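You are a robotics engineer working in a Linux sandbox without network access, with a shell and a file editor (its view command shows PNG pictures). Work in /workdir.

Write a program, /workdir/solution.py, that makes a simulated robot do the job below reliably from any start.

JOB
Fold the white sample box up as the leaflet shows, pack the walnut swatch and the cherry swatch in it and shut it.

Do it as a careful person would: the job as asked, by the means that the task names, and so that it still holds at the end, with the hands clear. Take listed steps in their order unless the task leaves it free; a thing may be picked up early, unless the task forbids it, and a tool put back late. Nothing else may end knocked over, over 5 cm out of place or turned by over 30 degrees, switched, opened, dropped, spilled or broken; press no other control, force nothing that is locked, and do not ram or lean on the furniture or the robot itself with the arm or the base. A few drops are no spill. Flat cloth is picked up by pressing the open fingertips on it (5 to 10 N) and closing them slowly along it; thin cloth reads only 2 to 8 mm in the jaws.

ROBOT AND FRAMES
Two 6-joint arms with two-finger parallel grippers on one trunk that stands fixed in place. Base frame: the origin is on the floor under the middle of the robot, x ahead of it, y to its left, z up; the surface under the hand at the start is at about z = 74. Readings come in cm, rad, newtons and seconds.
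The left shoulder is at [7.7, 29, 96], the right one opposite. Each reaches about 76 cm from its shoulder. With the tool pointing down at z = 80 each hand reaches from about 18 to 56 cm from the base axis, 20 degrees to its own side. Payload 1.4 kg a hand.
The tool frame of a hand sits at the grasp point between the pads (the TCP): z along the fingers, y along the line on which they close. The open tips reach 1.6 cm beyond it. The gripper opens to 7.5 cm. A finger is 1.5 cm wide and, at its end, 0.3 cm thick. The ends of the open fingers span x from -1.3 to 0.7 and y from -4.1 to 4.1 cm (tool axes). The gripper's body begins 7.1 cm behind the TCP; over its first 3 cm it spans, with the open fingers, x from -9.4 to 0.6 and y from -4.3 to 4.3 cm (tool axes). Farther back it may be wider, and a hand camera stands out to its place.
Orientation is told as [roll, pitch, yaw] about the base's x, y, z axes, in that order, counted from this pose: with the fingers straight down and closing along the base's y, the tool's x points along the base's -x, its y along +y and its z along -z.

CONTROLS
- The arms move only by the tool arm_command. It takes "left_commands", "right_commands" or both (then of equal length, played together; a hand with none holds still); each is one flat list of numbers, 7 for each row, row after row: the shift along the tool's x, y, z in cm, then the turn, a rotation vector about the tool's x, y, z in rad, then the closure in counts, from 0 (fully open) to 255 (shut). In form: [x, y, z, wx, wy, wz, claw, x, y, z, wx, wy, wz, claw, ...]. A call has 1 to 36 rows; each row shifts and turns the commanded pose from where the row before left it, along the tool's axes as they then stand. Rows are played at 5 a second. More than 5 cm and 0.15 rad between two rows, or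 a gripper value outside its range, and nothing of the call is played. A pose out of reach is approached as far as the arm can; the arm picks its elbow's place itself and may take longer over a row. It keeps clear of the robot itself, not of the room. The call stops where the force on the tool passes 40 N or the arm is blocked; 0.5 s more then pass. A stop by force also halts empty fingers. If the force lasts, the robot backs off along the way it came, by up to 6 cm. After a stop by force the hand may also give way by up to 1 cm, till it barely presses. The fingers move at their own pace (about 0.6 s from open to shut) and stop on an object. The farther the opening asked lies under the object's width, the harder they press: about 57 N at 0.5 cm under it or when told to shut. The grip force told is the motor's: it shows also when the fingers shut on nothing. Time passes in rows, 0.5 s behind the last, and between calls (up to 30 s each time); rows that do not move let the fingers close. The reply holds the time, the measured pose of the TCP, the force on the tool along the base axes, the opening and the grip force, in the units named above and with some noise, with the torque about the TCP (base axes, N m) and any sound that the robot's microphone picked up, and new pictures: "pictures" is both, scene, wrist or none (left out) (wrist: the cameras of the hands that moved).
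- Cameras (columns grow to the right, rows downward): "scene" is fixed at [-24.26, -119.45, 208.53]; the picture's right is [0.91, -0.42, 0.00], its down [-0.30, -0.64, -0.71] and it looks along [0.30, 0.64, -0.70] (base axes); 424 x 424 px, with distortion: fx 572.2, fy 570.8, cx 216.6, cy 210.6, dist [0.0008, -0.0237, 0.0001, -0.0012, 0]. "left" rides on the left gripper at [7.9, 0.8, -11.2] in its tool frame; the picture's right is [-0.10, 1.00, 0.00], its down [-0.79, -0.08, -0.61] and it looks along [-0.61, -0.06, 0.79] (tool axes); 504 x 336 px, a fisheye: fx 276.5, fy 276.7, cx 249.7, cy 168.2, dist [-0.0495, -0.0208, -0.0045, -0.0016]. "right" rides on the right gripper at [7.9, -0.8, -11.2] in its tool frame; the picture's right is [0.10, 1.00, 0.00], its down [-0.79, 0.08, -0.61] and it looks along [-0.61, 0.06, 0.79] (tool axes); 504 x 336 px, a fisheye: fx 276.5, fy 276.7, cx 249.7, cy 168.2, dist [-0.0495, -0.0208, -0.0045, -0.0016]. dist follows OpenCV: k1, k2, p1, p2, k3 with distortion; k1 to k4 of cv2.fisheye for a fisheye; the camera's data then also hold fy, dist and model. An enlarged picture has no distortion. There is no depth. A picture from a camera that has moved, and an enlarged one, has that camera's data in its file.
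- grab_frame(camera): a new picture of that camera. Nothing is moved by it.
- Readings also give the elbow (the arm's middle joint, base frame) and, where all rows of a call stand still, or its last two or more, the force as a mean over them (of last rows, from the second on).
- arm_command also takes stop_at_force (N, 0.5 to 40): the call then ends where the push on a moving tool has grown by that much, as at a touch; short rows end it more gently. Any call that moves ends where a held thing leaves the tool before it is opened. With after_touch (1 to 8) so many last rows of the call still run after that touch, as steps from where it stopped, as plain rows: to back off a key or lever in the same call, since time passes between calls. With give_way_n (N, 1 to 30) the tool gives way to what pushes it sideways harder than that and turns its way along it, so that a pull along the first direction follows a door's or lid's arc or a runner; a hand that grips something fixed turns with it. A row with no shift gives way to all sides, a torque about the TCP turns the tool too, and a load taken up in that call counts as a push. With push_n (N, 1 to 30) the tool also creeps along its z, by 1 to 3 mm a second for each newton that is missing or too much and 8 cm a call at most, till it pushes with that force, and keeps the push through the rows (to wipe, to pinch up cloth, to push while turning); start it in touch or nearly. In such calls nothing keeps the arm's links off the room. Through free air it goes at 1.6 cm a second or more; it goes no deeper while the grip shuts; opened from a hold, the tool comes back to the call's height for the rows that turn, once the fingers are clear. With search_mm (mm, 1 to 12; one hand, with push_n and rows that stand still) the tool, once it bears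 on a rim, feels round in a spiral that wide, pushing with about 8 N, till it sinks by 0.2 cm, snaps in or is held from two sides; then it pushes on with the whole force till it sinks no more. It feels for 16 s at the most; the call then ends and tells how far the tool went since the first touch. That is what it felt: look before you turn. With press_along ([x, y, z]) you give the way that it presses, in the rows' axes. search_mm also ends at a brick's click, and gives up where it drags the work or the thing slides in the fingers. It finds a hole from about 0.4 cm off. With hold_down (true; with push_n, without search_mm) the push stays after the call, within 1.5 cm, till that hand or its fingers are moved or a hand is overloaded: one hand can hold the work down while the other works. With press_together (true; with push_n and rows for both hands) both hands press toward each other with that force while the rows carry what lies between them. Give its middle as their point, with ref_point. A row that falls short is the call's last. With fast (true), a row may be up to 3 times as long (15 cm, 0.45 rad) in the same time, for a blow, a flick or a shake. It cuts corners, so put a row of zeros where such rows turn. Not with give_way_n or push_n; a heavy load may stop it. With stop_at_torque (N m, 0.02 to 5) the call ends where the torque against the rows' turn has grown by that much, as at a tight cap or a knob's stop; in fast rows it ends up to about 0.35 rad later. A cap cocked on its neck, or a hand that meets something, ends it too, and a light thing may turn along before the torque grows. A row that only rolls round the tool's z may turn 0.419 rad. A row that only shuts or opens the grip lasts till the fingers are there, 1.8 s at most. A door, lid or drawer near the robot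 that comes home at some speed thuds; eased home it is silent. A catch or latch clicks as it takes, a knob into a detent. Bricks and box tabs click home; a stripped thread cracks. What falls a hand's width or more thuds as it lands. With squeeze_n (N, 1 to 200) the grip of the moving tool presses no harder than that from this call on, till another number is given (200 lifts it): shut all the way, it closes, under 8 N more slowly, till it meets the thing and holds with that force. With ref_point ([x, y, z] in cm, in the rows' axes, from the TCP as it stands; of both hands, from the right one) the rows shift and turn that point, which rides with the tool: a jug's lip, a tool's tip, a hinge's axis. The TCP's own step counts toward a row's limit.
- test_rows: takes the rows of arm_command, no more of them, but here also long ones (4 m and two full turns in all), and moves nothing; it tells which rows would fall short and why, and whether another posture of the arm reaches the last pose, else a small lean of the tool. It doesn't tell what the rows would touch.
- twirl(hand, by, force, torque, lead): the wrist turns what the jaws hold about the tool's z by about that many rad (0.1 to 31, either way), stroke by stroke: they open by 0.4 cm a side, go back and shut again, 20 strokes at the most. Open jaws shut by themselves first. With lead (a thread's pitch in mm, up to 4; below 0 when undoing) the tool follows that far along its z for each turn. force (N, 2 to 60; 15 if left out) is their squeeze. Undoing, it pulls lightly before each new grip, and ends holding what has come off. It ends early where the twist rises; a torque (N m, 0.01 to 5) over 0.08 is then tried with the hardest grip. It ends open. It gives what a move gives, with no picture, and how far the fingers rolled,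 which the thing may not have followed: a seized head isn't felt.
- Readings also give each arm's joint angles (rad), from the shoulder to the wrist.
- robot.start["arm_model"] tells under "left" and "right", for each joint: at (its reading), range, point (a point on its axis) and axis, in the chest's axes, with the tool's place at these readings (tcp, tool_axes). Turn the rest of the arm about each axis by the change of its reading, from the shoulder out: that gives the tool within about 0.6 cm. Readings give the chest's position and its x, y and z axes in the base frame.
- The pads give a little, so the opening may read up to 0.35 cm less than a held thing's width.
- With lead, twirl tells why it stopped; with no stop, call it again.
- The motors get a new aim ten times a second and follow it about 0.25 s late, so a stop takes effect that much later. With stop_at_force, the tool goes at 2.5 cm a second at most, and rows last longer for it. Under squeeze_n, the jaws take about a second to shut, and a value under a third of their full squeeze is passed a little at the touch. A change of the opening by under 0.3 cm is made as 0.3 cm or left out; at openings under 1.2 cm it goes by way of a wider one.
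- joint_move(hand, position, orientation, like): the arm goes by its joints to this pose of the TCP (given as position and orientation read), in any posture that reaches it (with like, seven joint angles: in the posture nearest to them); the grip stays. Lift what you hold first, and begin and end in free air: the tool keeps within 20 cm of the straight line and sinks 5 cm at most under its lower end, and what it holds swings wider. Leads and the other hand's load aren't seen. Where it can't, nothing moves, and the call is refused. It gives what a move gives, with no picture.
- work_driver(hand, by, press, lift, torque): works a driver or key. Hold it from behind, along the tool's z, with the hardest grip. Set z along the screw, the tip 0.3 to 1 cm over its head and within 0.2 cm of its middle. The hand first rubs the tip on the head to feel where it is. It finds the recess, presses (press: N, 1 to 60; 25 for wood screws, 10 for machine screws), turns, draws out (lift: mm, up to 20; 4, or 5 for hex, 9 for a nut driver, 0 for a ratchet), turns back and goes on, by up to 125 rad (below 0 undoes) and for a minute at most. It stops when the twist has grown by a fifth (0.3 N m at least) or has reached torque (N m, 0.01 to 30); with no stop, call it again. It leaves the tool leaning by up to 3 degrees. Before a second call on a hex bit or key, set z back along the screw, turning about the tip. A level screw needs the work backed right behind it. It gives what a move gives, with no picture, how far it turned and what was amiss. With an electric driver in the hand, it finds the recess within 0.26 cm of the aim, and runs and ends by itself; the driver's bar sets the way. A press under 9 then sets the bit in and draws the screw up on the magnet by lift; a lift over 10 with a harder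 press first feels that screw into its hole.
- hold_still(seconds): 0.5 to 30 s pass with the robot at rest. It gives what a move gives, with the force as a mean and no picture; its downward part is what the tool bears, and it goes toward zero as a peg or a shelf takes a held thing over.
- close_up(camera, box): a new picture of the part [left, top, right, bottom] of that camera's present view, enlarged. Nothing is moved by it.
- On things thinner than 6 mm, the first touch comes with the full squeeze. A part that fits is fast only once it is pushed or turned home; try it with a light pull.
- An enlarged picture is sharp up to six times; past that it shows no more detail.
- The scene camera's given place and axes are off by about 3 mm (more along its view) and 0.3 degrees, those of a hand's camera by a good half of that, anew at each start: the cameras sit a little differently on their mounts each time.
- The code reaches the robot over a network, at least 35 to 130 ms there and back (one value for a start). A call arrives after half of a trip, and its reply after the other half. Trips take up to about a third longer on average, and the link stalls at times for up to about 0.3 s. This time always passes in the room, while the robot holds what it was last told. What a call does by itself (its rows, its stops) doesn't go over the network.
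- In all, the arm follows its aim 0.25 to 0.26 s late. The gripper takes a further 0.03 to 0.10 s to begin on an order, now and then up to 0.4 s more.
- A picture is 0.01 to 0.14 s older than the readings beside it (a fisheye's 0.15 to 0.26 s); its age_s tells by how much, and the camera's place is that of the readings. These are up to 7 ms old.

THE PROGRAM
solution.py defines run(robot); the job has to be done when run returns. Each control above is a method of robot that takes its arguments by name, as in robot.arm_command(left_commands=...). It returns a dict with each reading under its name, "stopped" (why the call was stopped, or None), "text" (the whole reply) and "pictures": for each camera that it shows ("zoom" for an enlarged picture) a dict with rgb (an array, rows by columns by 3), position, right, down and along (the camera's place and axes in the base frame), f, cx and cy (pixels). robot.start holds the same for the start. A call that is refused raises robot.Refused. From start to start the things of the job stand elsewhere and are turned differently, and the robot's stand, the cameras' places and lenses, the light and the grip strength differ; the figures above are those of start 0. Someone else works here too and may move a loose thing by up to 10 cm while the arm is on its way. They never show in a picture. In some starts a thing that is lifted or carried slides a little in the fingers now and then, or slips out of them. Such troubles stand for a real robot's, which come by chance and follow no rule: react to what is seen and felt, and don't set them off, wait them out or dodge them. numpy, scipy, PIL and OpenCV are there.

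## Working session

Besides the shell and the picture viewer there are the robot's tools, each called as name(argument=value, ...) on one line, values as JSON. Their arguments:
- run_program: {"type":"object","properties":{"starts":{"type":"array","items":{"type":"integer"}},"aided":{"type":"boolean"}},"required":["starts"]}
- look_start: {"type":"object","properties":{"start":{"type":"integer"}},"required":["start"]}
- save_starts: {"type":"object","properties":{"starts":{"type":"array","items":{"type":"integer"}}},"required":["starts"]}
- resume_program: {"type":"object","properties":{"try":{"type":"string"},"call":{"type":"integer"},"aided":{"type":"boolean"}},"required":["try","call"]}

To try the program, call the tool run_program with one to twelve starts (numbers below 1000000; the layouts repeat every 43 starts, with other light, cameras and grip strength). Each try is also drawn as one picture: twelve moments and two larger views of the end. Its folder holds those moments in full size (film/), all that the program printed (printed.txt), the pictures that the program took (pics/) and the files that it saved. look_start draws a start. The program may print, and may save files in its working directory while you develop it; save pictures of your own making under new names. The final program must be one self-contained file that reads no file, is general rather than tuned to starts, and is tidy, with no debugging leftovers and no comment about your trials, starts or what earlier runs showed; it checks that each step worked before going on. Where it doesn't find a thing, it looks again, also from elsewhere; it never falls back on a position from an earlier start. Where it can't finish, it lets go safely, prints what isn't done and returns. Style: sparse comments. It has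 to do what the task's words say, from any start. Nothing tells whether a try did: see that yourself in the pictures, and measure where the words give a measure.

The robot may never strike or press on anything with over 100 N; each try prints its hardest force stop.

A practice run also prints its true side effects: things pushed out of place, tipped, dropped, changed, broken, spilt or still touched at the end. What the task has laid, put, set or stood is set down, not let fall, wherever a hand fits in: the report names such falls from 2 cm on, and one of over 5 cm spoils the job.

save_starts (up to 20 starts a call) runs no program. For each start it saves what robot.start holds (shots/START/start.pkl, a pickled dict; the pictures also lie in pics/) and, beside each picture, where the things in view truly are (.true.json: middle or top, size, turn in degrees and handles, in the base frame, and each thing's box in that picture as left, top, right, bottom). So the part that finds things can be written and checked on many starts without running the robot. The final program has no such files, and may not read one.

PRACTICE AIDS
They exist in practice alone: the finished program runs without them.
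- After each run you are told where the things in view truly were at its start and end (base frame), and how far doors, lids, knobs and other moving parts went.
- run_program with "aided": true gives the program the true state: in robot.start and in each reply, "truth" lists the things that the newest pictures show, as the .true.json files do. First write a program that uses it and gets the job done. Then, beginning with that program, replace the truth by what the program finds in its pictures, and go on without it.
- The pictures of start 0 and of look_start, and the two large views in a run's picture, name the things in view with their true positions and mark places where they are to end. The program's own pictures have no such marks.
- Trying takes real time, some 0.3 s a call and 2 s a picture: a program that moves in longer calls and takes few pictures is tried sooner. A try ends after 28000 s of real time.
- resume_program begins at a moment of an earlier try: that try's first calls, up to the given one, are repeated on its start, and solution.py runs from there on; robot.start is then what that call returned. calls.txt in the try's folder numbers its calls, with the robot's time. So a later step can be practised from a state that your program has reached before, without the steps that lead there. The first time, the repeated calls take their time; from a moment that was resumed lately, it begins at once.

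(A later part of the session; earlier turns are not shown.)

```bash
cd /workdir && cat src/60_strokes.py src/65_tasks.py
```

```text
# Strokes: each gives a list of (step, creases' angles there)

MOMENT = 17.0  # N cm that it takes to bend a long crease
WALL = 4.72
LENGTH = {'side': WALL, 'inner': 4.34, 'tuck': 3.87, 'wing': 3.9}
PRESSING = {True: ((146, 9, 254), (152, 13, 259), (158, 17, 263), (164, 21, 267), (168, 25, 268)),
            False: ((152, 6, 239), (163, 7, 248), (172, 9, 257), (175, 12, 260))}  # angle, force, its direction


class Across:
    """A hand set across a crease of the base, its inner finger towards the base."""
    INNER, OUTER = -1, 1

    def __init__(self, shape, name, along, body, pitch):
        i = NAMES.index(name)
        R, t = shape.R[PARENT[i]], shape.t[PARENT[i]]
        self.origin = R @ (CREASE[i] + along * np.abs(HINGE[i])) + t
        self.out, self.axis, self.up = R @ WAY[i], R @ HINGE[i], R[:, 2]
        yaw = bearing(self.axis * body)
        self.R = down(yaw, pitch, yaw)
        self.spread = np.sign(self.out @ self.R[:, 1]) * V / 2
        self.tip = lowest(self.R)

    def ray(self, degrees):
        return np.cos(rad(degrees)) * self.out + np.sin(rad(degrees)) * self.up

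    def on(self, r, degrees, off=CARD / 2):
        """A point on the outer face of the flap."""
        return self.origin + r * self.ray(degrees) + off * self.ray(degrees - 90)

    def step(self, finger, at, width, roll=0, force=ZERO, torque=ZERO):
        return Step(at, turn(self.axis, roll) @ self.R, self.tip + finger * width * self.spread, width, force, torque)


def nip(shape, name, along, body, pitch):
    """One finger pins the crease while the other grips the flat flap's edge, and the hand rolls."""
    hand, length = Across(shape, name, along, body, pitch), LENGTH[name.split()[-1]]
    at, width = hand.on(-0.6, 0, -CARD), length + 1.5
    steps = [hand.step(hand.INNER, at + height * Z, width, -2.5) for height in (2.5, 0.7, 0)]
    steps.append(hand.step(hand.INNER, at, width, -2.5, -26 * Z, -4 * width * hand.axis))
    for roll in np.linspace(6, 37, 5):
        steps.append(hand.step(hand.INNER, at, length + 0.4, roll, -22 * Z, MOMENT * hand.axis))
    steps += [hand.step(hand.INNER, at, width + 0.3, 30, -8 * Z), hand.step(hand.INNER, at + 0.5 * Z, OPEN, 15),
              hand.step(hand.INNER, at + 4 * Z, OPEN, 0)]
    return [(step, {}) for step in steps]


def sweep(shape, name, limit, along, body, pitch, leans):
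    """The outer finger's pad carries a slightly raised flap up and over, and presses it down."""
    hand, first, kind = Across(shape, name, along, body, pitch), shape.angle(name), name.split()[-1]
    length, moment = LENGTH[kind], MOMENT * (1 if kind == 'side' else 0.75)
    depth = np.clip(length * np.sin(rad(first)) - 0.2, 0.6, 1.4)

    def posture(degrees):
        return np.interp(degrees, [30, 80], [5, 3]), -np.interp(degrees, [30, 110], leans)

    def carrying(degrees, load, away=0.0):
        width, roll = posture(degrees)
        if degrees < 90 + roll:
            at, r = hand.on(length, degrees) - depth * hand.ray(90 + roll), length
        else:
            at, r = hand.on(length - 1.3, degrees), length - 1.3
        grip = np.interp(degrees, [25, 65], [4, 0]) * (load > 0)
        force = load * moment / r * hand.ray(degrees + 90) - grip * hand.ray(degrees)
        return hand.step(hand.OUTER, at + away * hand.out, width, roll, force), {name: degrees}

    before, after = carrying(first, 0, 1.2), carrying(min(65, 0.45 * limit), 0, 0.6)
    steps = [(before[0].raised(2.5), before[1]), before, carrying(first, 0, -0.2), carrying(first, 0.2)]
    top = min(limit, 141)
    steps += [carrying(first + f * (top - first), min(1, 0.4 + 3 * f)) for f in np.linspace(0, 1, 10)[1:]]
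    for degrees, press, way in PRESSING[kind == 'side']:
        if degrees <= limit:
            steps.append((hand.step(hand.OUTER, hand.on(length - 1.0, degrees), *posture(degrees), press * hand.ray(way)),
                          {name: degrees}))
    return steps + [carrying(top - 1, 0.3), carrying(top - 36, 0.3), after, (after[0].raised(4), after[1])]


def press(shape, spot, force, width, yaw, lean, towards):
    """The fingertips hold the card down; the directions are counted from the box's u."""
    own = bearing(shape.R[0, :, 0])
    R = down(own + yaw, lean, own + towards)
    return [(Step(shape.at(*spot, CARD), R, lowest(R), width, -force * Z), {})]


def drag(shape, way, angle, spot, force, width, yaw, pitch):
    """The fingertips press on the card and take it along."""
    first, centre = press(shape, spot, force, width, yaw, pitch, yaw)[0][0], shape.t[0]
    steps = [first.moved(*motion(centre, f * way, f * angle))
             for f in np.linspace(0, 1, 2 + int(max(norm(way) / 4, abs(angle) / 10)))]
    return [(first, {})] + [(step._replace(force=step.force + 0.4 * force * unit(step.at - before.at)), None)
                            for before, step in zip(steps, steps[1:])]


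def gaze(shape, target, distance, yaw, lean):
    """The hand's camera looks at a point, past the fingers."""
    return [(Step(target, down(yaw, lean, yaw), np.array([6, 0, distance - 11.2])), {})]


def fold_ear(shape, name, body, lean):
    """One fingertip sweeps an ear round to its side wall. The hand turns so that no slanted flank of the finger
    meets the ear's top edge, which would push the wall over instead. Last it sets the wall upright again."""
    i = NAMES.index(name)
    side, first = NAMES[PARENT[i]], min(shape.angle(name), 0)
    way, inwards = shape.R[0] @ WAY[i], -shape.R[0] @ WAY[PARENT[i]]
    origin, sense = shape.at('base', CREASE[PARENT[i], 0], CREASE[i, 1], 1.4), cross(way, inwards)[2]
    slant = WALL * np.cos(rad(min(shape.angle(side), 88)))

    def finger(degrees, off, push=0.0, r=4.3):
        ray, ahead = (np.cos(a) * way + np.sin(a) * inwards for a in rad([degrees, degrees + 90]))
        turned = np.interp(degrees, [-45, 0, 90, 165], [-10, 25, 55, 90] if body > 0 else [0, 40, 45, 0])
        width = np.interp(degrees, [0, 90], [6.5, 3.5])
        R = down(bearing(body * way) + sense * turned, lean, bearing(-way))
        step = Step(origin + r * ray - off * ahead, R, TIP - sense * body * width / 2 * V, width, push * ahead)
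        return step, {name: degrees, side: 86}

    def wall(outside, height, push=0.0):
        R, at = down(bearing(body * way), lean, bearing(-way)), origin - 2 * way - outside * inwards + height * Z
        return Step(at, R, TIP - sense * body * 2.5 * V, 5.0, push * inwards), {name: 90, side: 86}

    before, after = finger(first, slant + 1.6), finger(125, 1.2)
    steps = [finger(degrees, 0.5, 1.7) for degrees in (first * 0.7 + 10, 30 + first / 3, 60, 95, 125, 152)]
    steps += [finger(175, 0.5, 2.0, 3.9), finger(150, 0.8), after, (after[0].raised(5), after[1])]
    steps += [wall(2.2, 5), wall(2.2, 2), wall(0.1, 2, 2.0), wall(1.5, 2), wall(1.5, 5.5)]
    return [(before[0].raised(5), before[1]), before, *steps]


def on_inner(shape, along, front, top, inner, inset):
    """A point on the outer face of the inner wall, the way into that face, and the creases' angles."""
    folds = {'front': front, 'top': top, 'inner': inner}
    folded = shape.folded(folds)
    return folded.at('inner', along, -17.88 + inset, 0), folded.axes('inner')[:, 2], folds


def raise_front(shape, along, body, pitch):
    """The outer pad carries the front flap up, stands it against the ears and bends its top over."""
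    hand, lean, width = Across(shape, 'front', along, body, pitch), 25, 4.5
    first = np.array([shape.angle(name) for name in ('front', 'top', 'inner')])
    depth = np.clip((on_inner(shape, along, *first, 0)[0][2] - shape.t[0, 2]) / np.cos(rad(lean)), 0.3, 1.3)

    def carrying(angles, push, grip=0.0, away=0.0):
        at, into, folds = on_inner(shape, along, *angles, 0 if sum(angles) < 90 - lean else 1.2)
        chord = unit(at - hand.origin)
        if sum(angles) < 90 - lean:
            at, into = at - depth * hand.ray(90 - lean), cross(hand.axis, chord)
        return hand.step(hand.OUTER, at + away * hand.out, width, -lean, push * into - grip * chord), folds

    before, after, bent = carrying(first, 0, away=1.2), carrying((48, 38, first[2]), 0, away=0.6), first[1:] + [7, 11]
    steps = [(before[0].raised(2.5), before[1]), before, carrying(first, 0, away=-0.2)]
    steps += [carrying((first[0] + f * (90 - first[0]), *bent), 2.4, grip)
              for f, grip in ((0.08, 2.5), (0.2, 2), (0.35, 1), (0.55, 0), (0.78, 0), (1, 0))]
    steps += [carrying((94, top, first[2] + 20), 5.5) for top in (25, 50, 72)]
    return steps + [carrying((80, 50, bent[1]), 1.5), carrying((62, 40, first[2]), 0.5), after, (after[0].raised(3), after[1])]


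def roll_front(shape, along, body, pitch):
    """The inner finger rolls the flap over the ears and down; the outer one follows and backs the front wall."""
    hand = Across(shape, 'front', along, body, pitch)
    first = [shape.angle(name) for name in ('front', 'top', 'inner')]

    def rolling(front, top, inner, push, off, width=6.0, lean=15, back=0.0):
        at, into, folds = on_inner(shape, along, front, top, inner, 1.2)
        return hand.step(hand.INNER, at - off * into, width, -lean, push * into - back * hand.out), folds

    before = rolling(*first, 0, 1.6)
    steps = [(before[0].raised(3), before[1]), before, rolling(70, first[1] + 5, first[2] + 3, 1.5, 0.3)]
    steps += [rolling(*s) for s in ((88, 48, 22, 3, 0.2), (94, 60, 29, 5, 0.1, 5.5), (93, 74, 33, 5.5, 0, 4.6, 15, 2),
                                    (93, 86, 37, 6, 0, 4.2, 12, 5), (93, 90, 50, 6, 0, 3.6, 8, 7))]
    folds = {'front': 90, 'top': 90, 'inner': 70}
    low = [hand.step(hand.OUTER, hand.on(r, 90), width, -lean, -press * Z - 2 * hand.out)
           for r, width, lean, press in ((1.4, 3.7, 3, 9), (0.2, 3.7, 0, 12), (0.3, 3.7, 0, 0))]
    shut = hand.step(0, hand.on(0.4, 90, -0.4), 1.0)
    return steps + [(step, folds) for step in (*low, shut, shut._replace(width=3.5), shut._replace(width=3.5).raised(6))]


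def lock_front(shape, along, body, pitch):
    """A light pinch works the tabs down into their slots, and a push on the wall's top drives them home."""
    hand = Across(shape, 'front', along, body, pitch)
    pinch = [hand.step(0, hand.on(r, 90, -0.4), width, 0, -push * Z)
             for r, width, push in ((7, 3.5, 0), (1.3, 3.5, 0), (1.3, 1, 0), (1.3, 1, 14), (1.3, 3.5, 0), (7, 3.5, 0))]
    drive = [hand.step(0, hand.on(r, 90, -0.55), 0.0, 0, -push * Z)
             for r, push in ((6.5, 0), (5.65, 0), (4.95, 5), (4.95, 12), (4.95, 20), (4.95, 28), (4.95, 0), (8.5, 0))]
    return [(step, {}) for step in pinch + drive]


def on_lid(shape, along, lid, back=None):
    """The blank with its lid swung to an angle, the back wall leading, and the creases' angles."""
    back = min(max(lid - 9, lid * 0.6), 90) if back is None else back
    folds = {'back': back, 'lid': lid - back}
    return shape.folded(folds), folds


def lift_lid(shape, wing, body, lean):
    """A light pinch on a wing, which pivots between the pads, lifts the lid off the table."""
    v = shape.R[0, :, 1]

    def carrying(degrees, push=0.0, width=0.0, away=0.0):
        folded, folds = on_lid(shape, 0, degrees)
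        R = down(bearing(body * v), np.interp(degrees, [20, 58], [0, lean]), bearing(v))
        at = folded.at(wing, np.sign(CREASE[NAMES.index(wing), 0]) * 11.0, 20.5) - away * R[:, 2]
        return Step(at, R, TIP, width, push * folded.axes('lid')[:, 2]), folds

    steps = [carrying(0, 0, 3.5, 4), carrying(0, 0, 3.5), carrying(0)]
    steps += [carrying(degrees, min(degrees / 25, 1.3)) for degrees in (10, 26, 42, 58)]
    return steps + [carrying(42, 0.5), carrying(26), carrying(26, 0, 3.5), carrying(26, 0, 3.5, 4.5)]


def swing_lid(shape, along, yaw, lean, home):
    """Shut fingers get under the lid's end and swing it up until the back wall stands. On its way home they carry
    it on till the other hand takes it over, and then back the box up from behind."""
    v, first = shape.R[0, :, 1], shape.angle('back') + shape.angle('lid')

    def carrying(degrees, push, away=0.0):
        folded, folds = on_lid(shape, along, degrees, shape.angle('back') if degrees == first else None)
        R = down(bearing(v) + yaw, np.interp(degrees, [50, 110], [lean, 30]), bearing(-v))
        flank = rad(max(degrees, 103 - lean))
        inwards, ahead = -np.cos(flank) * v - np.sin(flank) * Z, np.cos(flank) * Z - np.sin(flank) * v
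        deep = np.interp(degrees, [105, 150], [3.3, 7.5])
        at = folded.at('lid', along, 28.2, 0) + deep * inwards - 0.35 * ahead
        return Step(at + away * v, R, TIP, 0.0, push * 12 / (15.3 - deep) * folded.axes('lid')[:, 2]), folds

    before = carrying(first, 0, 3.5)
    steps = [(before[0].raised(5), before[1]), before]
    if not home:
        steps += [carrying(first + f * (102 - first), min(3 * f, 1.2)) for f in np.linspace(0, 1, 7)]
        after = carrying(36, 0, 4)
        return steps + [carrying(80, 0.5), carrying(55, 0), after, (after[0].raised(5), after[1])]
    steps += [carrying(first + f * (156 - first), min(3 * f, 1.2)) for f in np.linspace(0, 1, 9)]
    last, folds = steps[-1]
    behind = [Step(shape.at('base', along, at, z), last.R, TIP, 0.0) for at, z in ((6, 11), (10.5, 8), (9.8, 3.5), (8.5, 3.5))]
    return steps + [(step, folds) for step in (last.raised(2), *behind)]


def tuck_in(shape, along, body, pitch):
    """The outer pad holds the lid down by its tuck, bends the tuck in over the front wall and lowers it."""
    hand, u = Across(shape, 'front', along, body, pitch), shape.R[0, :, 0]
    lid, first = shape.angle('lid'), shape.angle('tuck')

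    def carrying(lid, tuck, moment=0.0, away=0.0, press=0.0):
        folds = {'back': 90, 'lid': lid, 'tuck': tuck}
        folded = shape.folded(folds)
        at = folded.at('tuck', along, 28.13 + 2.6, 0)
        levers = [cross(u, at - folded.at(name, along, CREASE[NAMES.index(name), 1])) for name in ('lid', 'tuck')]
        force = np.linalg.solve([*levers, u], [11, moment, 0]) - press * Z if moment else ZERO
        return hand.step(hand.OUTER, at - away * folded.axes('tuck')[:, 2], OPEN, -14, force), folds

    steps = [(hand.step(hand.OUTER, shape.at('base', along, v, z), 0.0, -35), {'back': 45, 'lid': 0})
             for v, z in ((-10.5, 7), (-9.6, 2.2), (-8.7, 2.2), (-14, 7), (-13, 13))]
    steps += [carrying(lid, first, away=3), carrying(lid, first, away=1), carrying(lid + 2, first + 2, 2)]
    steps += [carrying(69, first + 6, 3)]
    steps += [carrying(69 + 2 * f, first + 6 + f * (102 - first), 3 + 14 * f) for f in (0.12, 0.3, 0.5, 0.7, 0.88, 1)]
    steps += [carrying(74.5, 107, 17, press=1), carrying(79, 104, 16, press=3)]
    last, folds = steps[-1]
    after = last._replace(at=last.at + 1.5 * hand.out + 0.5 * Z, force=ZERO)
    return steps + [(step, folds) for step in (last._replace(force=-3 * Z), after, after.raised(5))]


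def press_lid(shape, along, body, pitch):
    """Shut fingers press the lid down till it lies flush."""
    hand = Across(shape, 'front', along, body, pitch)
    first = min(shape.angle('back') + shape.angle('lid') - 90, 88)

    def top(lid, push=0.0, height=0.0):
        folds = {'back': 90, 'lid': lid}
        return hand.step(0, shape.folded(folds).at('lid', along, 26.3, 0) + height * Z, 0.0, -14, -push * Z), folds

    steps = [top(first, 0, 3), top(first, 0, 0.8)]
    steps += [top(first + f * (90 - first), push) for f, push in ((0.3, 3), (0.6, 3.5), (0.9, 4), (1, 5), (1, 7), (1, 10))]
    return steps + [top(90), top(90, 0, 5)]


def grasp(pose, floor, above, opening, body, along, lean, towards):
    """The hand comes down on a swatch, with a finger beside each of its long sides."""
    R = down(pose[2] + body, lean, pose[2] + body + towards)
    at = np.array([*pose[:2], floor + 0.35 + opening / 2 * abs(R[2, 1])]) + along * heading(pose[2] + body)
    return [Step(at + 0.9 * R[:, 2] * [1, 1, 0] + height * Z, R, lowest(R), opening) for height in (above, 2.2, 0)]


def carry(shape, swatch, goal, body, flip, along, lean):
    steps = grasp(swatch.pose, swatch.floor, 6.5, 7.2, body, along, *lean) + grasp(*goal, 5.8, flip, along, *lean)
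    return [(step, {}) for step in steps]


# Tasks: each stroke with the ways in which it may be done

ALONG = {'inner': (-2.4, -1.2, 0, 1.2, 2.4), 'side': (-5.5, -3, 0, 3, 5.5), 'wing': (19.3, 21, 22.8, 24.5),
         'tuck': (-5.5, -3, 0, 3, 5.5)}
PITCHES = (-28, -14, 0, 14, 28)
FRONT, LID = ['front', 'top', 'inner'], ['back', 'lid', 'tuck']
SIDES, WINGS = ['far side', 'near side'], ['far wing', 'near wing']
EARS = ['near back ear', 'far back ear', 'near front ear', 'far front ear']


def upright(spot, force, width, yaw, lean, towards):
    return 0.5 * np.cos(rad(lean))


def pressing(shape, spots, force):
    """A hand holds the card down with both fingertips."""
    ways = product(spots, range(0, 360, 30), (-40, *PITCHES))
    return Task(shape, press, [(spot, force, OPEN, yaw, pitch, yaw) for spot, yaw, pitch in ways], liking=upright)


def leaning(shape, spots, force, towards):
    """A hand holds the card down with shut fingers while it leans out of the other one's way."""
    ways = product(spots, [force], [0.0], range(0, 360, 45), (20, 35), (towards - 35, towards, towards + 35))
    return Task(shape, press, ways, liking=upright)


def nipping(shape, name):
    along = ALONG[name.split()[-1]]
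    return Task(shape, nip, product([name], along, (1, -1), PITCHES), [name],
                lambda name, at, body, pitch: -abs(pitch) / 40 - abs(at - np.mean(along)) / 50)


def sweeping(shape, name, limit):
    kind, out = name.split()[-1], WAY[NAMES.index(name), 0]
    spots, force = {'side': ([('base', out * u, v) for u in (-5, -1.5) for v in (-6, -3, 0, 3, 6)], 25),
                    'wing': ([('lid', out * u, v) for u in (-5, -1.5) for v in (17, 19.5, 22, 25)], 20),
                    'tuck': ([('lid', u, v) for u in (-4.5, 0, 4.5) for v in (16, 18)], 20)}[kind]
    ways = product([name], [limit], ALONG[kind], (1, -1), PITCHES, ((0, 0), (12, 12), (12, 32)))
    return Task(shape, sweep, ways, [name], lambda *way: way[5][0] / 40 - abs(way[4]) / 60, pressing(shape, spots, force))


def turning_in(shape, name):
    end, side = WAY[NAMES.index(name), 1], BLANK[name][0]
    ways = [(name, 1, lean) for lean in (5, 15, 24)] + [(name, -1, lean) for lean in (18, 25, 32)]
    return Task(shape, fold_ear, ways, [name, side], lambda name, body, lean: 0.2 * body - abs(lean - 20) / 100,
                pressing(shape, [('base', u, -end * v) for u in (-4, 0, 4) for v in (2, 6, 10)], 16))


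def fronting(shape, stroke):
    return Task(shape, stroke, product((-2.2, 0, 2.2), (1, -1), PITCHES), FRONT + EARS[2:],
                lambda along, body, pitch: -abs(pitch) / 60 - abs(along) / 20,
                leaning(shape, [('base', 0, v) for v in (3, 5.5)], 25, -90))


def in_base(shape):
    return leaning(shape, [('base', u, v) for u in (-4, 0, 4) for v in (-2, 1.5)], 14, 90)


def lifting(shape):
    return Task(shape, lift_lid, product(WINGS, (1, -1), (0, 8, 16)), WINGS, helper=in_base(shape))


def swinging(shape, home):
    helper = in_base(shape)
    if home:
        helper = Task(shape.folded({'back': 90, 'lid': 62}), tuck_in, product((-3, 0, 3), (1, -1), PITCHES), FRONT + LID,
                      lambda along, body, pitch: -abs(pitch) / 40 - abs(along) / 10, nearest=5)
    return Task(shape, swing_lid, product((-3, 0, 3), range(-90, 91, 30), (48, 55), [home]), LID,
                lambda along, yaw, lean, home: lean / 50 - abs(along) / 20, helper)


def locking(shape):
    return Task(shape, lock_front, product((-2.2, 0, 2.2), (1, -1), PITCHES), FRONT + EARS[2:],
                lambda along, body, pitch: -abs(pitch - 10) / 40 - abs(along) / 10)


def closing(shape):
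    return Task(shape, press_lid, product((-3, 0, 3), (1, -1), PITCHES), FRONT + LID,
                lambda along, body, pitch: -abs(pitch) / 40 - abs(along) / 10)


def carrying(shape, swatch, goals):
    """Goals are (pose, height of the floor, height of the approach), the best first."""
    leans = [(0, 0), *product((12, 24, 36), [0]), (12, 180), (24, 180), *product((10,), (-90, 90)),
             *product((18,), (-135, -45, 45, 135))]

    def liking(swatch, goal, body, flip, along, lean):
        rank = [goal is other for other in goals].index(True)
        return -lean[0] / 40 - abs(lean[0] * np.sin(rad(lean[1]))) / 15 - abs(along) / 5 - rank / 20
    return Task(shape, carry, product([swatch], goals, (0, 180), (0, 180), (0, -2.5, 2.5), leans), liking=liking)
```

```bash
cd /workdir && cat src/70_hands.py src/75_eyes.py; cat dev/ops.py
```

```text
# Carrying strokes out

class Hands(Planner):

    def go(self, arm, steps, **options):
        if not self.play({arm: [(arm.solve(step)[1], step.width) for step in steps]}, **options):
            raise Trouble(f'the {arm.hand} arm was stopped')

    def go_shut(self, arm, steps, **options):
        """The fingers squeeze what they hold, whatever the steps' openings."""
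        self.go(arm, [step._replace(width=0.0) for step in steps], **options)

    def near(self, arm, step, within=0.2):
        self.go(arm, [step], wait=1)
        self.settle(arm, arm.solve(step)[0], within)

    def reach(self, arm, step, wait=1):
        """Bring a hand to a step through free air; the other hand makes way if it has to."""
        q, other = arm.solve(step)[0], self.other(arm)
        if not other.holding and ball_gap(arm.balls(q, step.width), self.other_balls(arm)) < 3:
            self.park(other)
        self.travel(arm, q, None if len(arm.load) else step.width, wait)

    def park(self, arm):
        q = arm.ik(np.array([29, 42 * arm.side, 91.0]), down(0))
        if norm(q - arm.q) > 0.1:
            self.travel(arm, q, wait=0)

    def hold(self, arm, step):
        self.reach(arm, step.raised(2), wait=0)
        self.near(arm, step.raised(0.7), 0.4)
        arm.holding = step
        self.go(arm, [step.raised(0), step], pace=2)

    def let_go(self, *arms):
        paths = {}
        for arm in arms:
            if arm.holding:
                step, arm.holding = arm.holding._replace(at=arm.where(arm.holding.point)), None
                paths[arm] = [(arm.solve(step.raised(height))[0], None) for height in (0, 0, 2.5)]
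        if paths:
            self.play(paths, pace=3)

    def withdraw(self):
        """Let go of everything where it is, setting a carried thing down first, and lift both hands."""
        for arm in sorted(self.arms.values(), key=lambda arm: -arm.where()[2]):
            here = Step(arm.where(), arm.fk(arm.q)[1], TIP, min(arm.width + 1, OPEN))
            if len(arm.load) and arm.width > 1:
                here = here._replace(at=np.array([*here.at[:2], self.table + 0.3]))
                self.play({arm: [(arm.solve(here)[0], None)]}, pace=1.5, wait=1)
                here = here._replace(at=arm.where())
            arm.holding, arm.load = None, arm.load[:0]
            self.play({arm: [(arm.solve(here)[0], None), (arm.solve(here)[0], here.width)]}, wait=2, squeeze_n=200)
            if here.at[2] < self.table + 9:
                self.play({arm: [(arm.solve(here.raised(self.table + 10 - here.at[2]))[0], None)]}, pace=2, wait=1)
            if arm.adrift:
                self.resume(arm)

    def follow(self, strokes, gain=0.7, pace=2.5):
        """Take steps one by one, adding to their loads what the last ones turned out to lack."""
        extra = {arm: 0 for arm in strokes}
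        for steps in zip(*strokes.values()):
            paths = {arm: [(arm.solve(step)[1] + extra[arm], step.width)] for arm, step in zip(strokes, steps)}
            if not self.play(paths, pace=pace):
                raise Trouble('an arm was stopped')
            for arm, step in zip(strokes, steps):
                lag = step.at - arm.where(step.point)
                self.trace(arm, step, lag)  # DEV
                if step.force[2] < -6 and lag[2] < 0.5:
                    step = step._replace(at=step.at - lag[2] * Z)
                extra[arm] = 0.7 * extra[arm] + gain * (arm.solve(step)[0] - arm.q)
                strain = norm(arm.fk(arm.q + extra[arm])[0] - arm.fk(arm.q)[0])
                extra[arm] *= 4 / max(strain, 4)

    def draggers(self, way, angle):
        """For each hand that is needed, the steps that shift the box, and turn it if two hands can."""
        shape = self.box.shape()
        spots = [(name, u, v) for name, v in (('base', -4), ('base', 0), ('base', 4), ('front', -10.5), ('inner', -15.5),
                                              ('lid', 16), ('lid', 23)) for u in (-5, 0, 5) if name in shape.flat()]

        def ways(share, turned, force, width):
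            task = Task(shape, drag, product([share * way], [turned], spots, [force], [width], range(-120, 121, 30),
                                             (-14, 0, 14, 28, 40)))
            for arm in self.arms.values():
                good, merit, balls = self.rate(arm, task)
                merit = np.where(merit > 0.2, merit - 0.3 * (1 + task.steps.R[good, 0, 2, 2]), -1)
                yield [(merit[i], arm, task.way(shape, task.options[good[i]]), balls[1, i])
                       for i in np.argsort(-merit)[:150] if merit[i] > 0]

        for share in (1, 0.6, 0.3) if abs(angle) > 4 else ():
            left, right = ways(share, share * angle, 8, 0.0)
            pairs = [(min(a[0], b[0], 1) + min(span, 30) / 20, a, b) for a, b in product(left, right)
                     if (span := norm(a[2][0].at - b[2][0].at)) > 16]
            for _, a, b in sorted(pairs, key=lambda pair: -pair[0])[:600]:
                if min(map(ball_gap, a[3], b[3])) > 1.5:
                    return {a[1]: a[2], b[1]: b[2]}
        for share in (1, 0.6, 0.3):
            singles = sum(ways(share, 0, 9, 5.0), [])
            if singles:
                _, arm, steps, _ = max(singles, key=lambda way: way[0] - 0.03 * norm(way[2][0].at - shape.at('base', 0, 5)))
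                return {arm: steps}
        raise Trouble('the box is out of reach')

    def slide(self, way, angle):
        """Drag the box; returns a hand that is above it."""
        self.let_go(*self.arms.values())
        strokes, centre = self.draggers(way, angle), self.box.shape().t[0]
        for arm, steps in strokes.items():
            if len(strokes) == 1:
                self.park(self.other(arm))
            self.hold(arm, steps[0])
        self.box.may_have_moved(1.0, 4)
        try:
            self.follow({arm: steps[1:] for arm, steps in strokes.items()}, pace=1)
        finally:
            before = np.array([steps[0].at for steps in strokes.values()])
            after = np.array([arm.where(steps[0].point) for arm, steps in strokes.items()])
            angle = (bearing(after[-1] - after[0]) - bearing(before[-1] - before[0]) + 180) % 360 - 180
            self.box.x[:2] = (after.mean(0) + turn(Z, angle) @ (centre - before.mean(0)))[:2]
            self.box.x[5] += rad(angle)
        self.let_go(*strokes)
        return arm


# Looking

class Swatch:
    def __init__(self, pose, floor, shade):
        self.pose, self.floor, self.shade, self.packed = pose, floor, shade, False

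    @property
    def block(self):
        return np.array([*self.pose[:2], self.floor + SWATCH[2] / 2]), SWATCH / 2, turn(Z, self.pose[2])


def evidence(box):
    return box.found - box.missed


def sound(box):
    return box.found > 40 and box.found > 1.3 * box.missed


class Eyes(Hands):

    def look(self, arm, *guesses, sigma=6, reach=13, swing=30):
        """Fit the box to a new picture from each guess of its creases, and seek it if it is not where it was."""
        self.view = view = self.snap(arm)
        guesses = guesses or [{}]
        box = max((self.box.fitted(view, folds, sigma) for folds in guesses), key=evidence)
        if box.found < 2.5 * box.missed and reach:
            self.box.place(view, self.box.x)
            pose, _ = search([view], box_rim(self.box.shape().folded(guesses[0])), paler, self.box.pose, reach, swing, 0.4)
            moved = max((self.box.fitted(view, folds, sigma, pose) for folds in guesses), key=evidence)
            box = moved if sound(moved) and evidence(moved) > max(evidence(box), 0) + 30 else box
        self.trace_look(view, box, guesses, sigma)  # DEV
        if sound(box):
            self.adopt(box)
        self.box.place(view, self.box.x)
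        return sound(box)

    def gazes(self, target, distance=27, hands=HANDS):
        """Bring a camera to one place after the other from which it sees a point; yields its arm."""
        shape, tried = self.box.shape(), []
        ways = product([target], (distance, distance - 5, distance + 5), range(-120, 121, 30), (0, 15, 30, 45))
        task = Task(shape, gaze, ways)
        for _ in range(3):
            choices = []
            for arm in (self.arms[hand] for hand in hands):
                good, merit, _ = self.rate(arm, task)
                for i in good[merit > GOOD]:
                    step, = task.way(shape, task.options[i])
                    eye = step.tcp + step.R @ [7.9, 0, -11.2]
                    cost = norm(arm.solve(step)[0] - arm.q) + abs(task.options[i][1] - distance) / 10
                    cost += task.options[i][3] / 40 + sum(max(0, 3 - norm(eye - before) / 5) for before in tried)
                    choices.append((cost, arm, step, eye))
            if choices:
                _, arm, step, eye = min(choices, key=lambda choice: choice[0])
                tried.append(eye)
                self.let_go(*self.arms.values())
                self.park(self.other(arm))
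                self.reach(arm, step, wait=2)
                yield arm

    def inspect(self, *guesses, arm=None, sigma=6):
        """Find out where the box is and how its creases stand: from where a hand is, else from better places."""
        names = list(guesses[0]) if guesses else []
        self.box.expect(guesses[0] if guesses else {}, sigma)
        self.box.may_have_moved(0.4, 1.5)
        if arm and self.look(arm, *guesses, sigma=sigma, reach=0):
            if not names or self.box.spread(names[0]) < 2:
                return
        name = names[0] if names else 'base'
        middle = self.box.shape().at(name, *np.mean(BLANK[name][3][0], 0))
        for arm in self.gazes((middle + self.box.shape().t[0]) / 2):
            if self.look(arm, *guesses, sigma=sigma):
                return
        raise Trouble('the box cannot be made out')

    def survey(self):
        """Find the blank, the leaflet, the table's edges and the swatches."""
        self.things['leaflet'] = leaflet_block([45, 0, 0], TABLE, 200)
        self.box.put([38, 10, 0], 20, 90)
        views = []
        for x, y, z, yaw, lean in ((30, 26, 104, -12, 38), (35, 14, 96, 70, 8), (33, 22, 97, 20, 25)):
            for arm in sorted(self.arms.values(), key=lambda arm: -arm.side * arm.where()[1]):
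                if y < 20:
                    self.park(self.other(arm))
                R = down(arm.side * yaw, lean, arm.side * yaw)
                self.reach(arm, Step(np.array([x, arm.side * y, z]), R, ZERO), wait=2)
                views.append(self.snap(arm))
            fits = []
            for view in (view for view in views if view.arm.hand == 'left'):
                pose, _ = search([view], box_rim(self.box.shape()), paler, self.box.pose, 28, 180, 0.4)
                fits.append(self.box.fitted(view, pose=pose))
            if len(views) > 2 and max(map(evidence, fits)) > 120:
                break
        else:
            raise Trouble('the blank was not found')
        self.box.put(max(fits, key=evidence).pose, 2, 5)
        for view in views * 2:
            if sound(box := self.box.fitted(view)):
                self.adopt(box)
        for view in views:
            self.box.place(view, self.box.x * ~np.isin(np.arange(len(self.box.x)), self.box.own(view.arm)[6:12]))
        shape = self.box.shape()
        self.top = table_outline(views, shape)
        pose, merit = search(views, leaflet_rim(self.table), paler, np.array([60, 15, 0]), 30, 45, 0.4,
                             lambda places: shape.gap(with_radii(places[:, None] + self.table * Z, 0)) > 2)
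        self.things['leaflet'] = leaflet_block(pose, self.table, LEAFLET[0] if merit > 0.3 else 200)
        self.trace_survey(views, pose, merit)  # DEV
        self.find_swatches(views)

    def spot(self, view, pose, reach, floor):
        """The likeliest swatch near a pose in a view, apart from the known ones; None if there is none."""
        def allowed(places):
            apart = [block_gap(with_radii(places[:, None] + s.block[0] * Z, 0), *s.block) > 2 for s in self.swatches]
            return np.all([self.inland(places) > 1, places[:, 0] > 16, *apart], 0)

        for swatch in self.swatches:
            view.blank_out(*swatch.block)
        pose, _ = search([view], swatch_rim(floor, True), redder, pose, reach, 90, 0.4, allowed)
        pose, merit = search([view], swatch_rim(floor), redder, pose, 1.5, 12, 0.1)
        self.trace_spot(view, pose, merit)  # DEV
        if merit > 0.62:
            points, out = swatch_rim(floor)(view, pose)
            inside = (points - 0.5 * out) @ turn(Z, pose[2]).T + [*pose[:2], 0]
            return Swatch(pose, floor, np.nanmedian(view.colours(inside[None]) @ [1, 0, -1]))

    def note(self, swatch):
        self.swatches.append(swatch)
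        self.things[swatch] = swatch.block

    def forget(self, swatch):
        self.swatches.remove(swatch)
        del self.things[swatch]

    def find_swatches(self, views=(), first=()):
        """Look till both swatches are known."""
        def more():
            yield from sorted(views, key=lambda view: view.arm.side)
            for x, y in (*first, (52, -16), (30, -20), (48, 5), (45, -35), (28, 5), (40, 30), (62, -10), (25, -35)):
                arm = next(self.gazes(np.array([x, y, self.table]), 30), None)
                if arm:
                    self.look(arm)
                    yield self.view

        for view in more():
            while len(self.swatches) < 2 and (swatch := self.spot(view, np.array([42, -5, 0]), 40, self.table)):
                self.note(swatch)
            if len(self.swatches) == 2:
                return
        raise Trouble('a swatch was not found')


DRY = 'dry' in os.getcwd()
class Dev(Hands):
    def trace(c, arm, step, lag, extra):
        B = c.box.shape().R[0]; _, _, pts, ax = arm.fk(arm.q); at = arm.where(step.point)
        F = np.linalg.lstsq(cross(ax, at - pts) / np.array([70, 130, 100, 10, 10, 10])[:, None], (arm.aim - arm.reading) * SERVO / [70, 130, 100, 10, 10, 10], rcond=None)[0]
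        T = true_angles(c.reply); t = truth(c.reply).get('white sample box')
        if getattr(c, 'verbose', 0): log('    %s at %s lag %s F %s ff %s w%.1f' % (arm.hand[0], local(c, at).round(1), (lag @ B).round(1), (F @ B).round(0), (step.force @ B).round(0), arm.width), ' '.join('%s=%.0f' % (ABBR[k], T[k]) for k in getattr(c, 'watch', ()) if k in T), t and (*t['centre'][:2], t['yaw']))
    def trace_plan(c, plan, share):
        h = plan.hold
        log('  plan', plan.arm.hand, plan.option, 'merit %.2f' % plan.merit, h and (local(c, h.at).round(0), round(bearing(-h.R[:, 0])), round(deg(np.arcsin(h.R[2, 0])))), 'look %.2f' % share, c.box.x[:2], '%.1f' % deg(c.box.x[5]))
        assert DRY or share > 0.25
    def sync(c, name=None, guess=None):
        T = true_angles(c.reply)
        if DRY: T = {name: guess} if name else {}
        for k, v in T.items(): c.box.expect(k, v, 1.5 if abs(v) > 1 else 0)
    def view(c, arm=None):
        S = c.box.shape(); arm = arm or c.arms['left']
        for z, lean in ((13, 10), (11, 25), (9, 35)):
            step = Step(S.at('base', -1, 4 * arm.side, z), down(-30 * arm.side, lean, -30 * arm.side))
            q = arm.solve(step)[0]
            if arm.margin(q) > 0.05 and c.room(arm, q) > 0.5: break
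        c.reach(arm, step, wait=2); sh = c.look(arm); t = truth(c.reply)['white sample box']
        log('  view %.2f' % sh, c.box.x[:2], '%.1f' % deg(c.box.x[5]), t['centre'][:2], t['yaw']); assert DRY or sh > 0.4
    def place(c, x, y, yaw):
        c.watch = ()
        for _ in range(3):
            if norm(c.box.x[:2] - [x, y]) < 1.2 and abs(yaw - deg(c.box.x[5])) < 5: return
            c.slide(np.array([x, y, 0.]), yaw - deg(c.box.x[5])); log('  slid', c.box.x[:2], '%.1f' % deg(c.box.x[5])); c.view()
    def do_nip(c, name):
        arm, steps = c.prepare(t_nip(c.box.shape(), name))
        c.go(arm, steps[1:2], wait=1); c.settle(arm, arm.solve(steps[1])[0])
        c.go(arm, steps[2:4], pace=2); c.grip(arm, 0, wait=1, squeeze_n=18); st(c, 'shut', arm, steps[4].point)
        shift = (arm.where(steps[4].point) - steps[4].at) * [1, 1, 0]
        steps = [s._replace(at=s.at + shift) for s in steps]
        c.go(arm, [s._replace(width=s.width) for s in steps[4:9]], pace=3) if DRY else c.play({arm: [(arm.solve(s)[1], 0) for s in steps[4:9]]}, pace=3)
        st(c, 'up', arm, steps[4].point); assert not c.reply['stopped']
        c.go(arm, steps[9:], pace=3, wait=1, squeeze_n=200); st(c, 'nip done'); c.sync(name, 15)
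    def do_sweep(c, name, limit=180):
        c.watch = [name] + ([name.split()[0] + e for e in (' front ear', ' back ear')] if 'side' in name else ['back', 'lid'])
        arm, steps = c.prepare(t_sweep(c.box.shape(), name, limit))
        c.go(arm, steps[1:2], wait=1); c.settle(arm, arm.solve(steps[1])[0]); c.go(arm, steps[2:3])
        c.follow({arm: steps[3:-4]})
        c.go(arm, steps[-4:-1], pace=3); c.let_go(c.other(arm)); c.play({arm: [(arm.solve(steps[-1])[0], None)]}) or c.resume(arm); st(c, 'sweep done'); c.sync(name, 75)
    def do_ear(c, name, tidy):
        c.watch = [name, name.split()[0] + ' side']
        arm, steps = c.prepare(t_ear(c.box.shape(), name))
        c.go(arm, steps[1:2], wait=1); c.settle(arm, arm.solve(steps[1])[0])
        c.follow({arm: steps[2:9]}, gain=0.5)
        c.go(arm, steps[9:12], pace=3); st(c, 'ear')
        if tidy:
            c.go(arm, steps[12:14], pace=3); c.follow({arm: steps[14:15] * 2}); c.go(arm, steps[15:], pace=3)
        c.let_go(c.other(arm)); st(c, 'ear done'); c.sync(name, 90)
    def do_raise(c):
        c.watch = FRONT + ['near front ear', 'far front ear', 'near side', 'far side']
        arm, steps = c.prepare(t_raise(c.box.shape()))
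        c.go(arm, steps[1:2], wait=1); c.settle(arm, arm.solve(steps[1])[0]); c.go(arm, steps[2:3])
        c.follow({arm: steps[3:-4]}, gain=0.5)
        c.go(arm, steps[-4:], pace=3); st(c, 'raise done'); c.sync('front', 50); assert c.box.angle('front') > 30
        if DRY: c.sync('top', 40)
    def do_roll(c):
        c.watch = FRONT + ['near front ear', 'far front ear', 'near side', 'far side']
        arm, steps = c.prepare(t_roll(c.box.shape()))
        c.go(arm, steps[1:2], wait=1); c.settle(arm, arm.solve(steps[1])[0])
        c.follow({arm: steps[2:-3]}, gain=0.5)
        c.play({arm: [(arm.solve(steps[-3])[1], 0)]}, wait=4, squeeze_n=25); st(c, 'pinched', arm)
        for S in (35, 50, 200):
            if arm.width > 1.15: c.grip(arm, 0, wait=5, squeeze_n=S); st(c, 'pinched %d' % S, arm)
        c.go(arm, steps[-2:-1], wait=1, squeeze_n=200); st(c, 'opened', arm)
        c.go(arm, steps[-1:], pace=3); c.let_go(c.other(arm)); st(c, 'roll done'); c.sync('front', 90)
    def do_lift(c):
        c.watch = LIDDED + ['near wing', 'far wing']
        arm, steps = c.prepare(t_lift(c.box.shape()))
        c.go(arm, steps[1:2], wait=1); c.settle(arm, arm.solve(steps[1])[0], 0.3); c.grip(arm, 0, wait=0, squeeze_n=9); st(c, 'pinched', arm)
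        c.follow({arm: steps[3:-4]}, gain=0.4)
        c.go(arm, steps[-4:-2], pace=2.5); c.go(arm, steps[-2:], pace=2.5, wait=2, squeeze_n=200); st(c, 'lift done'); c.sync('back', 20)
    def do_swing(c):
        c.watch = LIDDED + ['near wing', 'far wing']
        arm, steps = c.prepare(t_swing(c.box.shape()))
        c.go(arm, steps[1:2], wait=1); c.follow({arm: steps[2:-4]}, gain=0.4)
        c.go(arm, steps[-4:], pace=2.5, wait=1); c.let_go(c.other(arm)); st(c, 'swing done'); c.sync('back', 42)
    def do_pack(c, name, u):
        t = truth(c.robot.r.start if name not in truth(c.reply) else c.reply).get(name) or c.known[name]
        task = t_carry(c.box.shape(), np.array(t['centre']) + 0.05 * Z, t['yaw'], u); plan = c.plan(task); arm = plan.arm
        steps = [s for s, _ in task.stroke(None, *plan.option)]; log('  carry', plan.arm.hand, plan.option, plan.merit)
        c.reach(arm, steps[0]); c.go(arm, [steps[1].raised(2)], wait=1); c.settle(arm, arm.solve(steps[1].raised(2))[0]); c.go(arm, steps[1:2], pace=2, wait=1)
        c.grip(arm, 0, wait=0, squeeze_n=30); st(c, 'gripped', arm)
        c.play({arm: [(arm.solve(steps[3].raised(2))[0], None)]}, pace=3)
        o = c.other(arm); q = arm.solve(steps[4])[0]
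        if c.room(arm, q, 5, c.other_balls(arm)) < 3: c.park(o)
        c.travel(arm, q, None); c.settle(arm, q)
        c.play({arm: [(arm.solve(steps[5]._replace(force=-3 * Z))[1], None)]}, pace=2, wait=1); st(c, 'down', arm)
        c.go(arm, [steps[6], steps[6]], wait=1, squeeze_n=200); c.go(arm, steps[7:]); log('  ', truth(c.reply).get(name))
    def do_shut(c):
        c.watch = LIDDED; S = c.box.shape()
        task = t_shut(S); plan = c.plan(task, hands=['left']); arm = plan.arm; o = c.other(arm)
        two = c.plan(t_tuck(S.folded({'back': 90, 'lid': 62})), hands=['right']); log(plan.option, plan.merit, two.option, two.merit)
        steps = [s for s, _ in task.stroke(S, *plan.option)]
        c.reach(arm, steps[0], wait=0)
        hand = Across(S, 'front', *two.option); g = lambda v, z, w=0.0, roll=-35: hand.step(hand.OUTER, S.at('base', two.option[0], v, z), w, roll)
        c.reach(o, g(-10.5, 7)); c.go(o, [g(-9.6, 2.2)], wait=1); c.settle(o, o.solve(g(-9.6, 2.2))[0]); c.go(o, [g(-8.7, 2.2)]); st(c, 'stop', o)
        v = c.verbose; c.verbose = 0
        c.go(arm, steps[1:2], wait=1); c.follow({arm: steps[2:11]}, gain=0.4); c.verbose = v
        c.sync('lid', 64); c.sync('back', 90); push = [s for s, _ in tuck_in(c.box.shape(), *two.option)]
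        c.go(o, [g(-11, 2.4), g(-14, 7), g(-13, 13), push[0]], wait=2); st(c, 'over', o); keep(c, 'over')
        c.box.may_have_moved(0.5, 2); log('look', c.look(o), c.box.x[:2], [round(c.box.angle(k)) for k in LIDDED])
        S = c.box.shape(); steps = [s for s, _ in task.stroke(S, *plan.option)]; push = [s for s, _ in tuck_in(S, *two.option)]
        c.go(o, push[1:2], wait=1); c.settle(o, o.solve(push[1])[0])
        c.follow({o: push[2:4]}, gain=0.5)
        c.go(arm, steps[11:15], pace=3, wait=1); c.settle(arm, arm.solve(steps[14])[0]); st(c, 'behind', arm)
        V_ = S.R[0, :, 1]
        c.follow({o: push[4:-3], arm: [steps[15]._replace(force=-V_ * (V_ @ s.force)) for s in push[4:-3]]}, gain=0.5)
        c.play({o: [(o.solve(push[-3])[1], None)], arm: [(arm.solve(steps[15])[1], None)]}, pace=2, wait=1)
        st(c, 'unloaded', o); keep(c, 'unloaded'); c.go(o, push[-2:-1], pace=2, wait=3); st(c, 'released', o); c.go(o, push[-1:], pace=2, wait=1); st(c, 'up', o); keep(c, 'released')
        assert DRY or true_angles(c.reply)['lid'] > 72
        top = lambda lid, F, up=0: hand.step(0, S.folded({'back': 90, 'lid': lid}).at('lid', two.option[0], 26.3, 0) + up * Z, 0.0, -14, -F * Z)
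        c.go(o, [top(77, 0, 2), top(77, 0, 2), top(77, 0, 0.5)], pace=3)
        c.follow({o: [top(82, 3), top(86, 4), top(89, 4), top(90.5, 6), top(90.5, 10)]}, pace=1.5, gain=0.4); keep(c, 'pressed')
        c.go(o, [top(90, 0), top(90, 0, 5)], pace=2, wait=3); st(c, 'shut done'); c.go(arm, [steps[14], steps[13]]); c.park(arm); st(c, 'parked')
        for _ in range(2): c.take(c.robot.hold_still(seconds=8)); log({k: true_angles(c.reply).get(k) for k in LIDDED})
```

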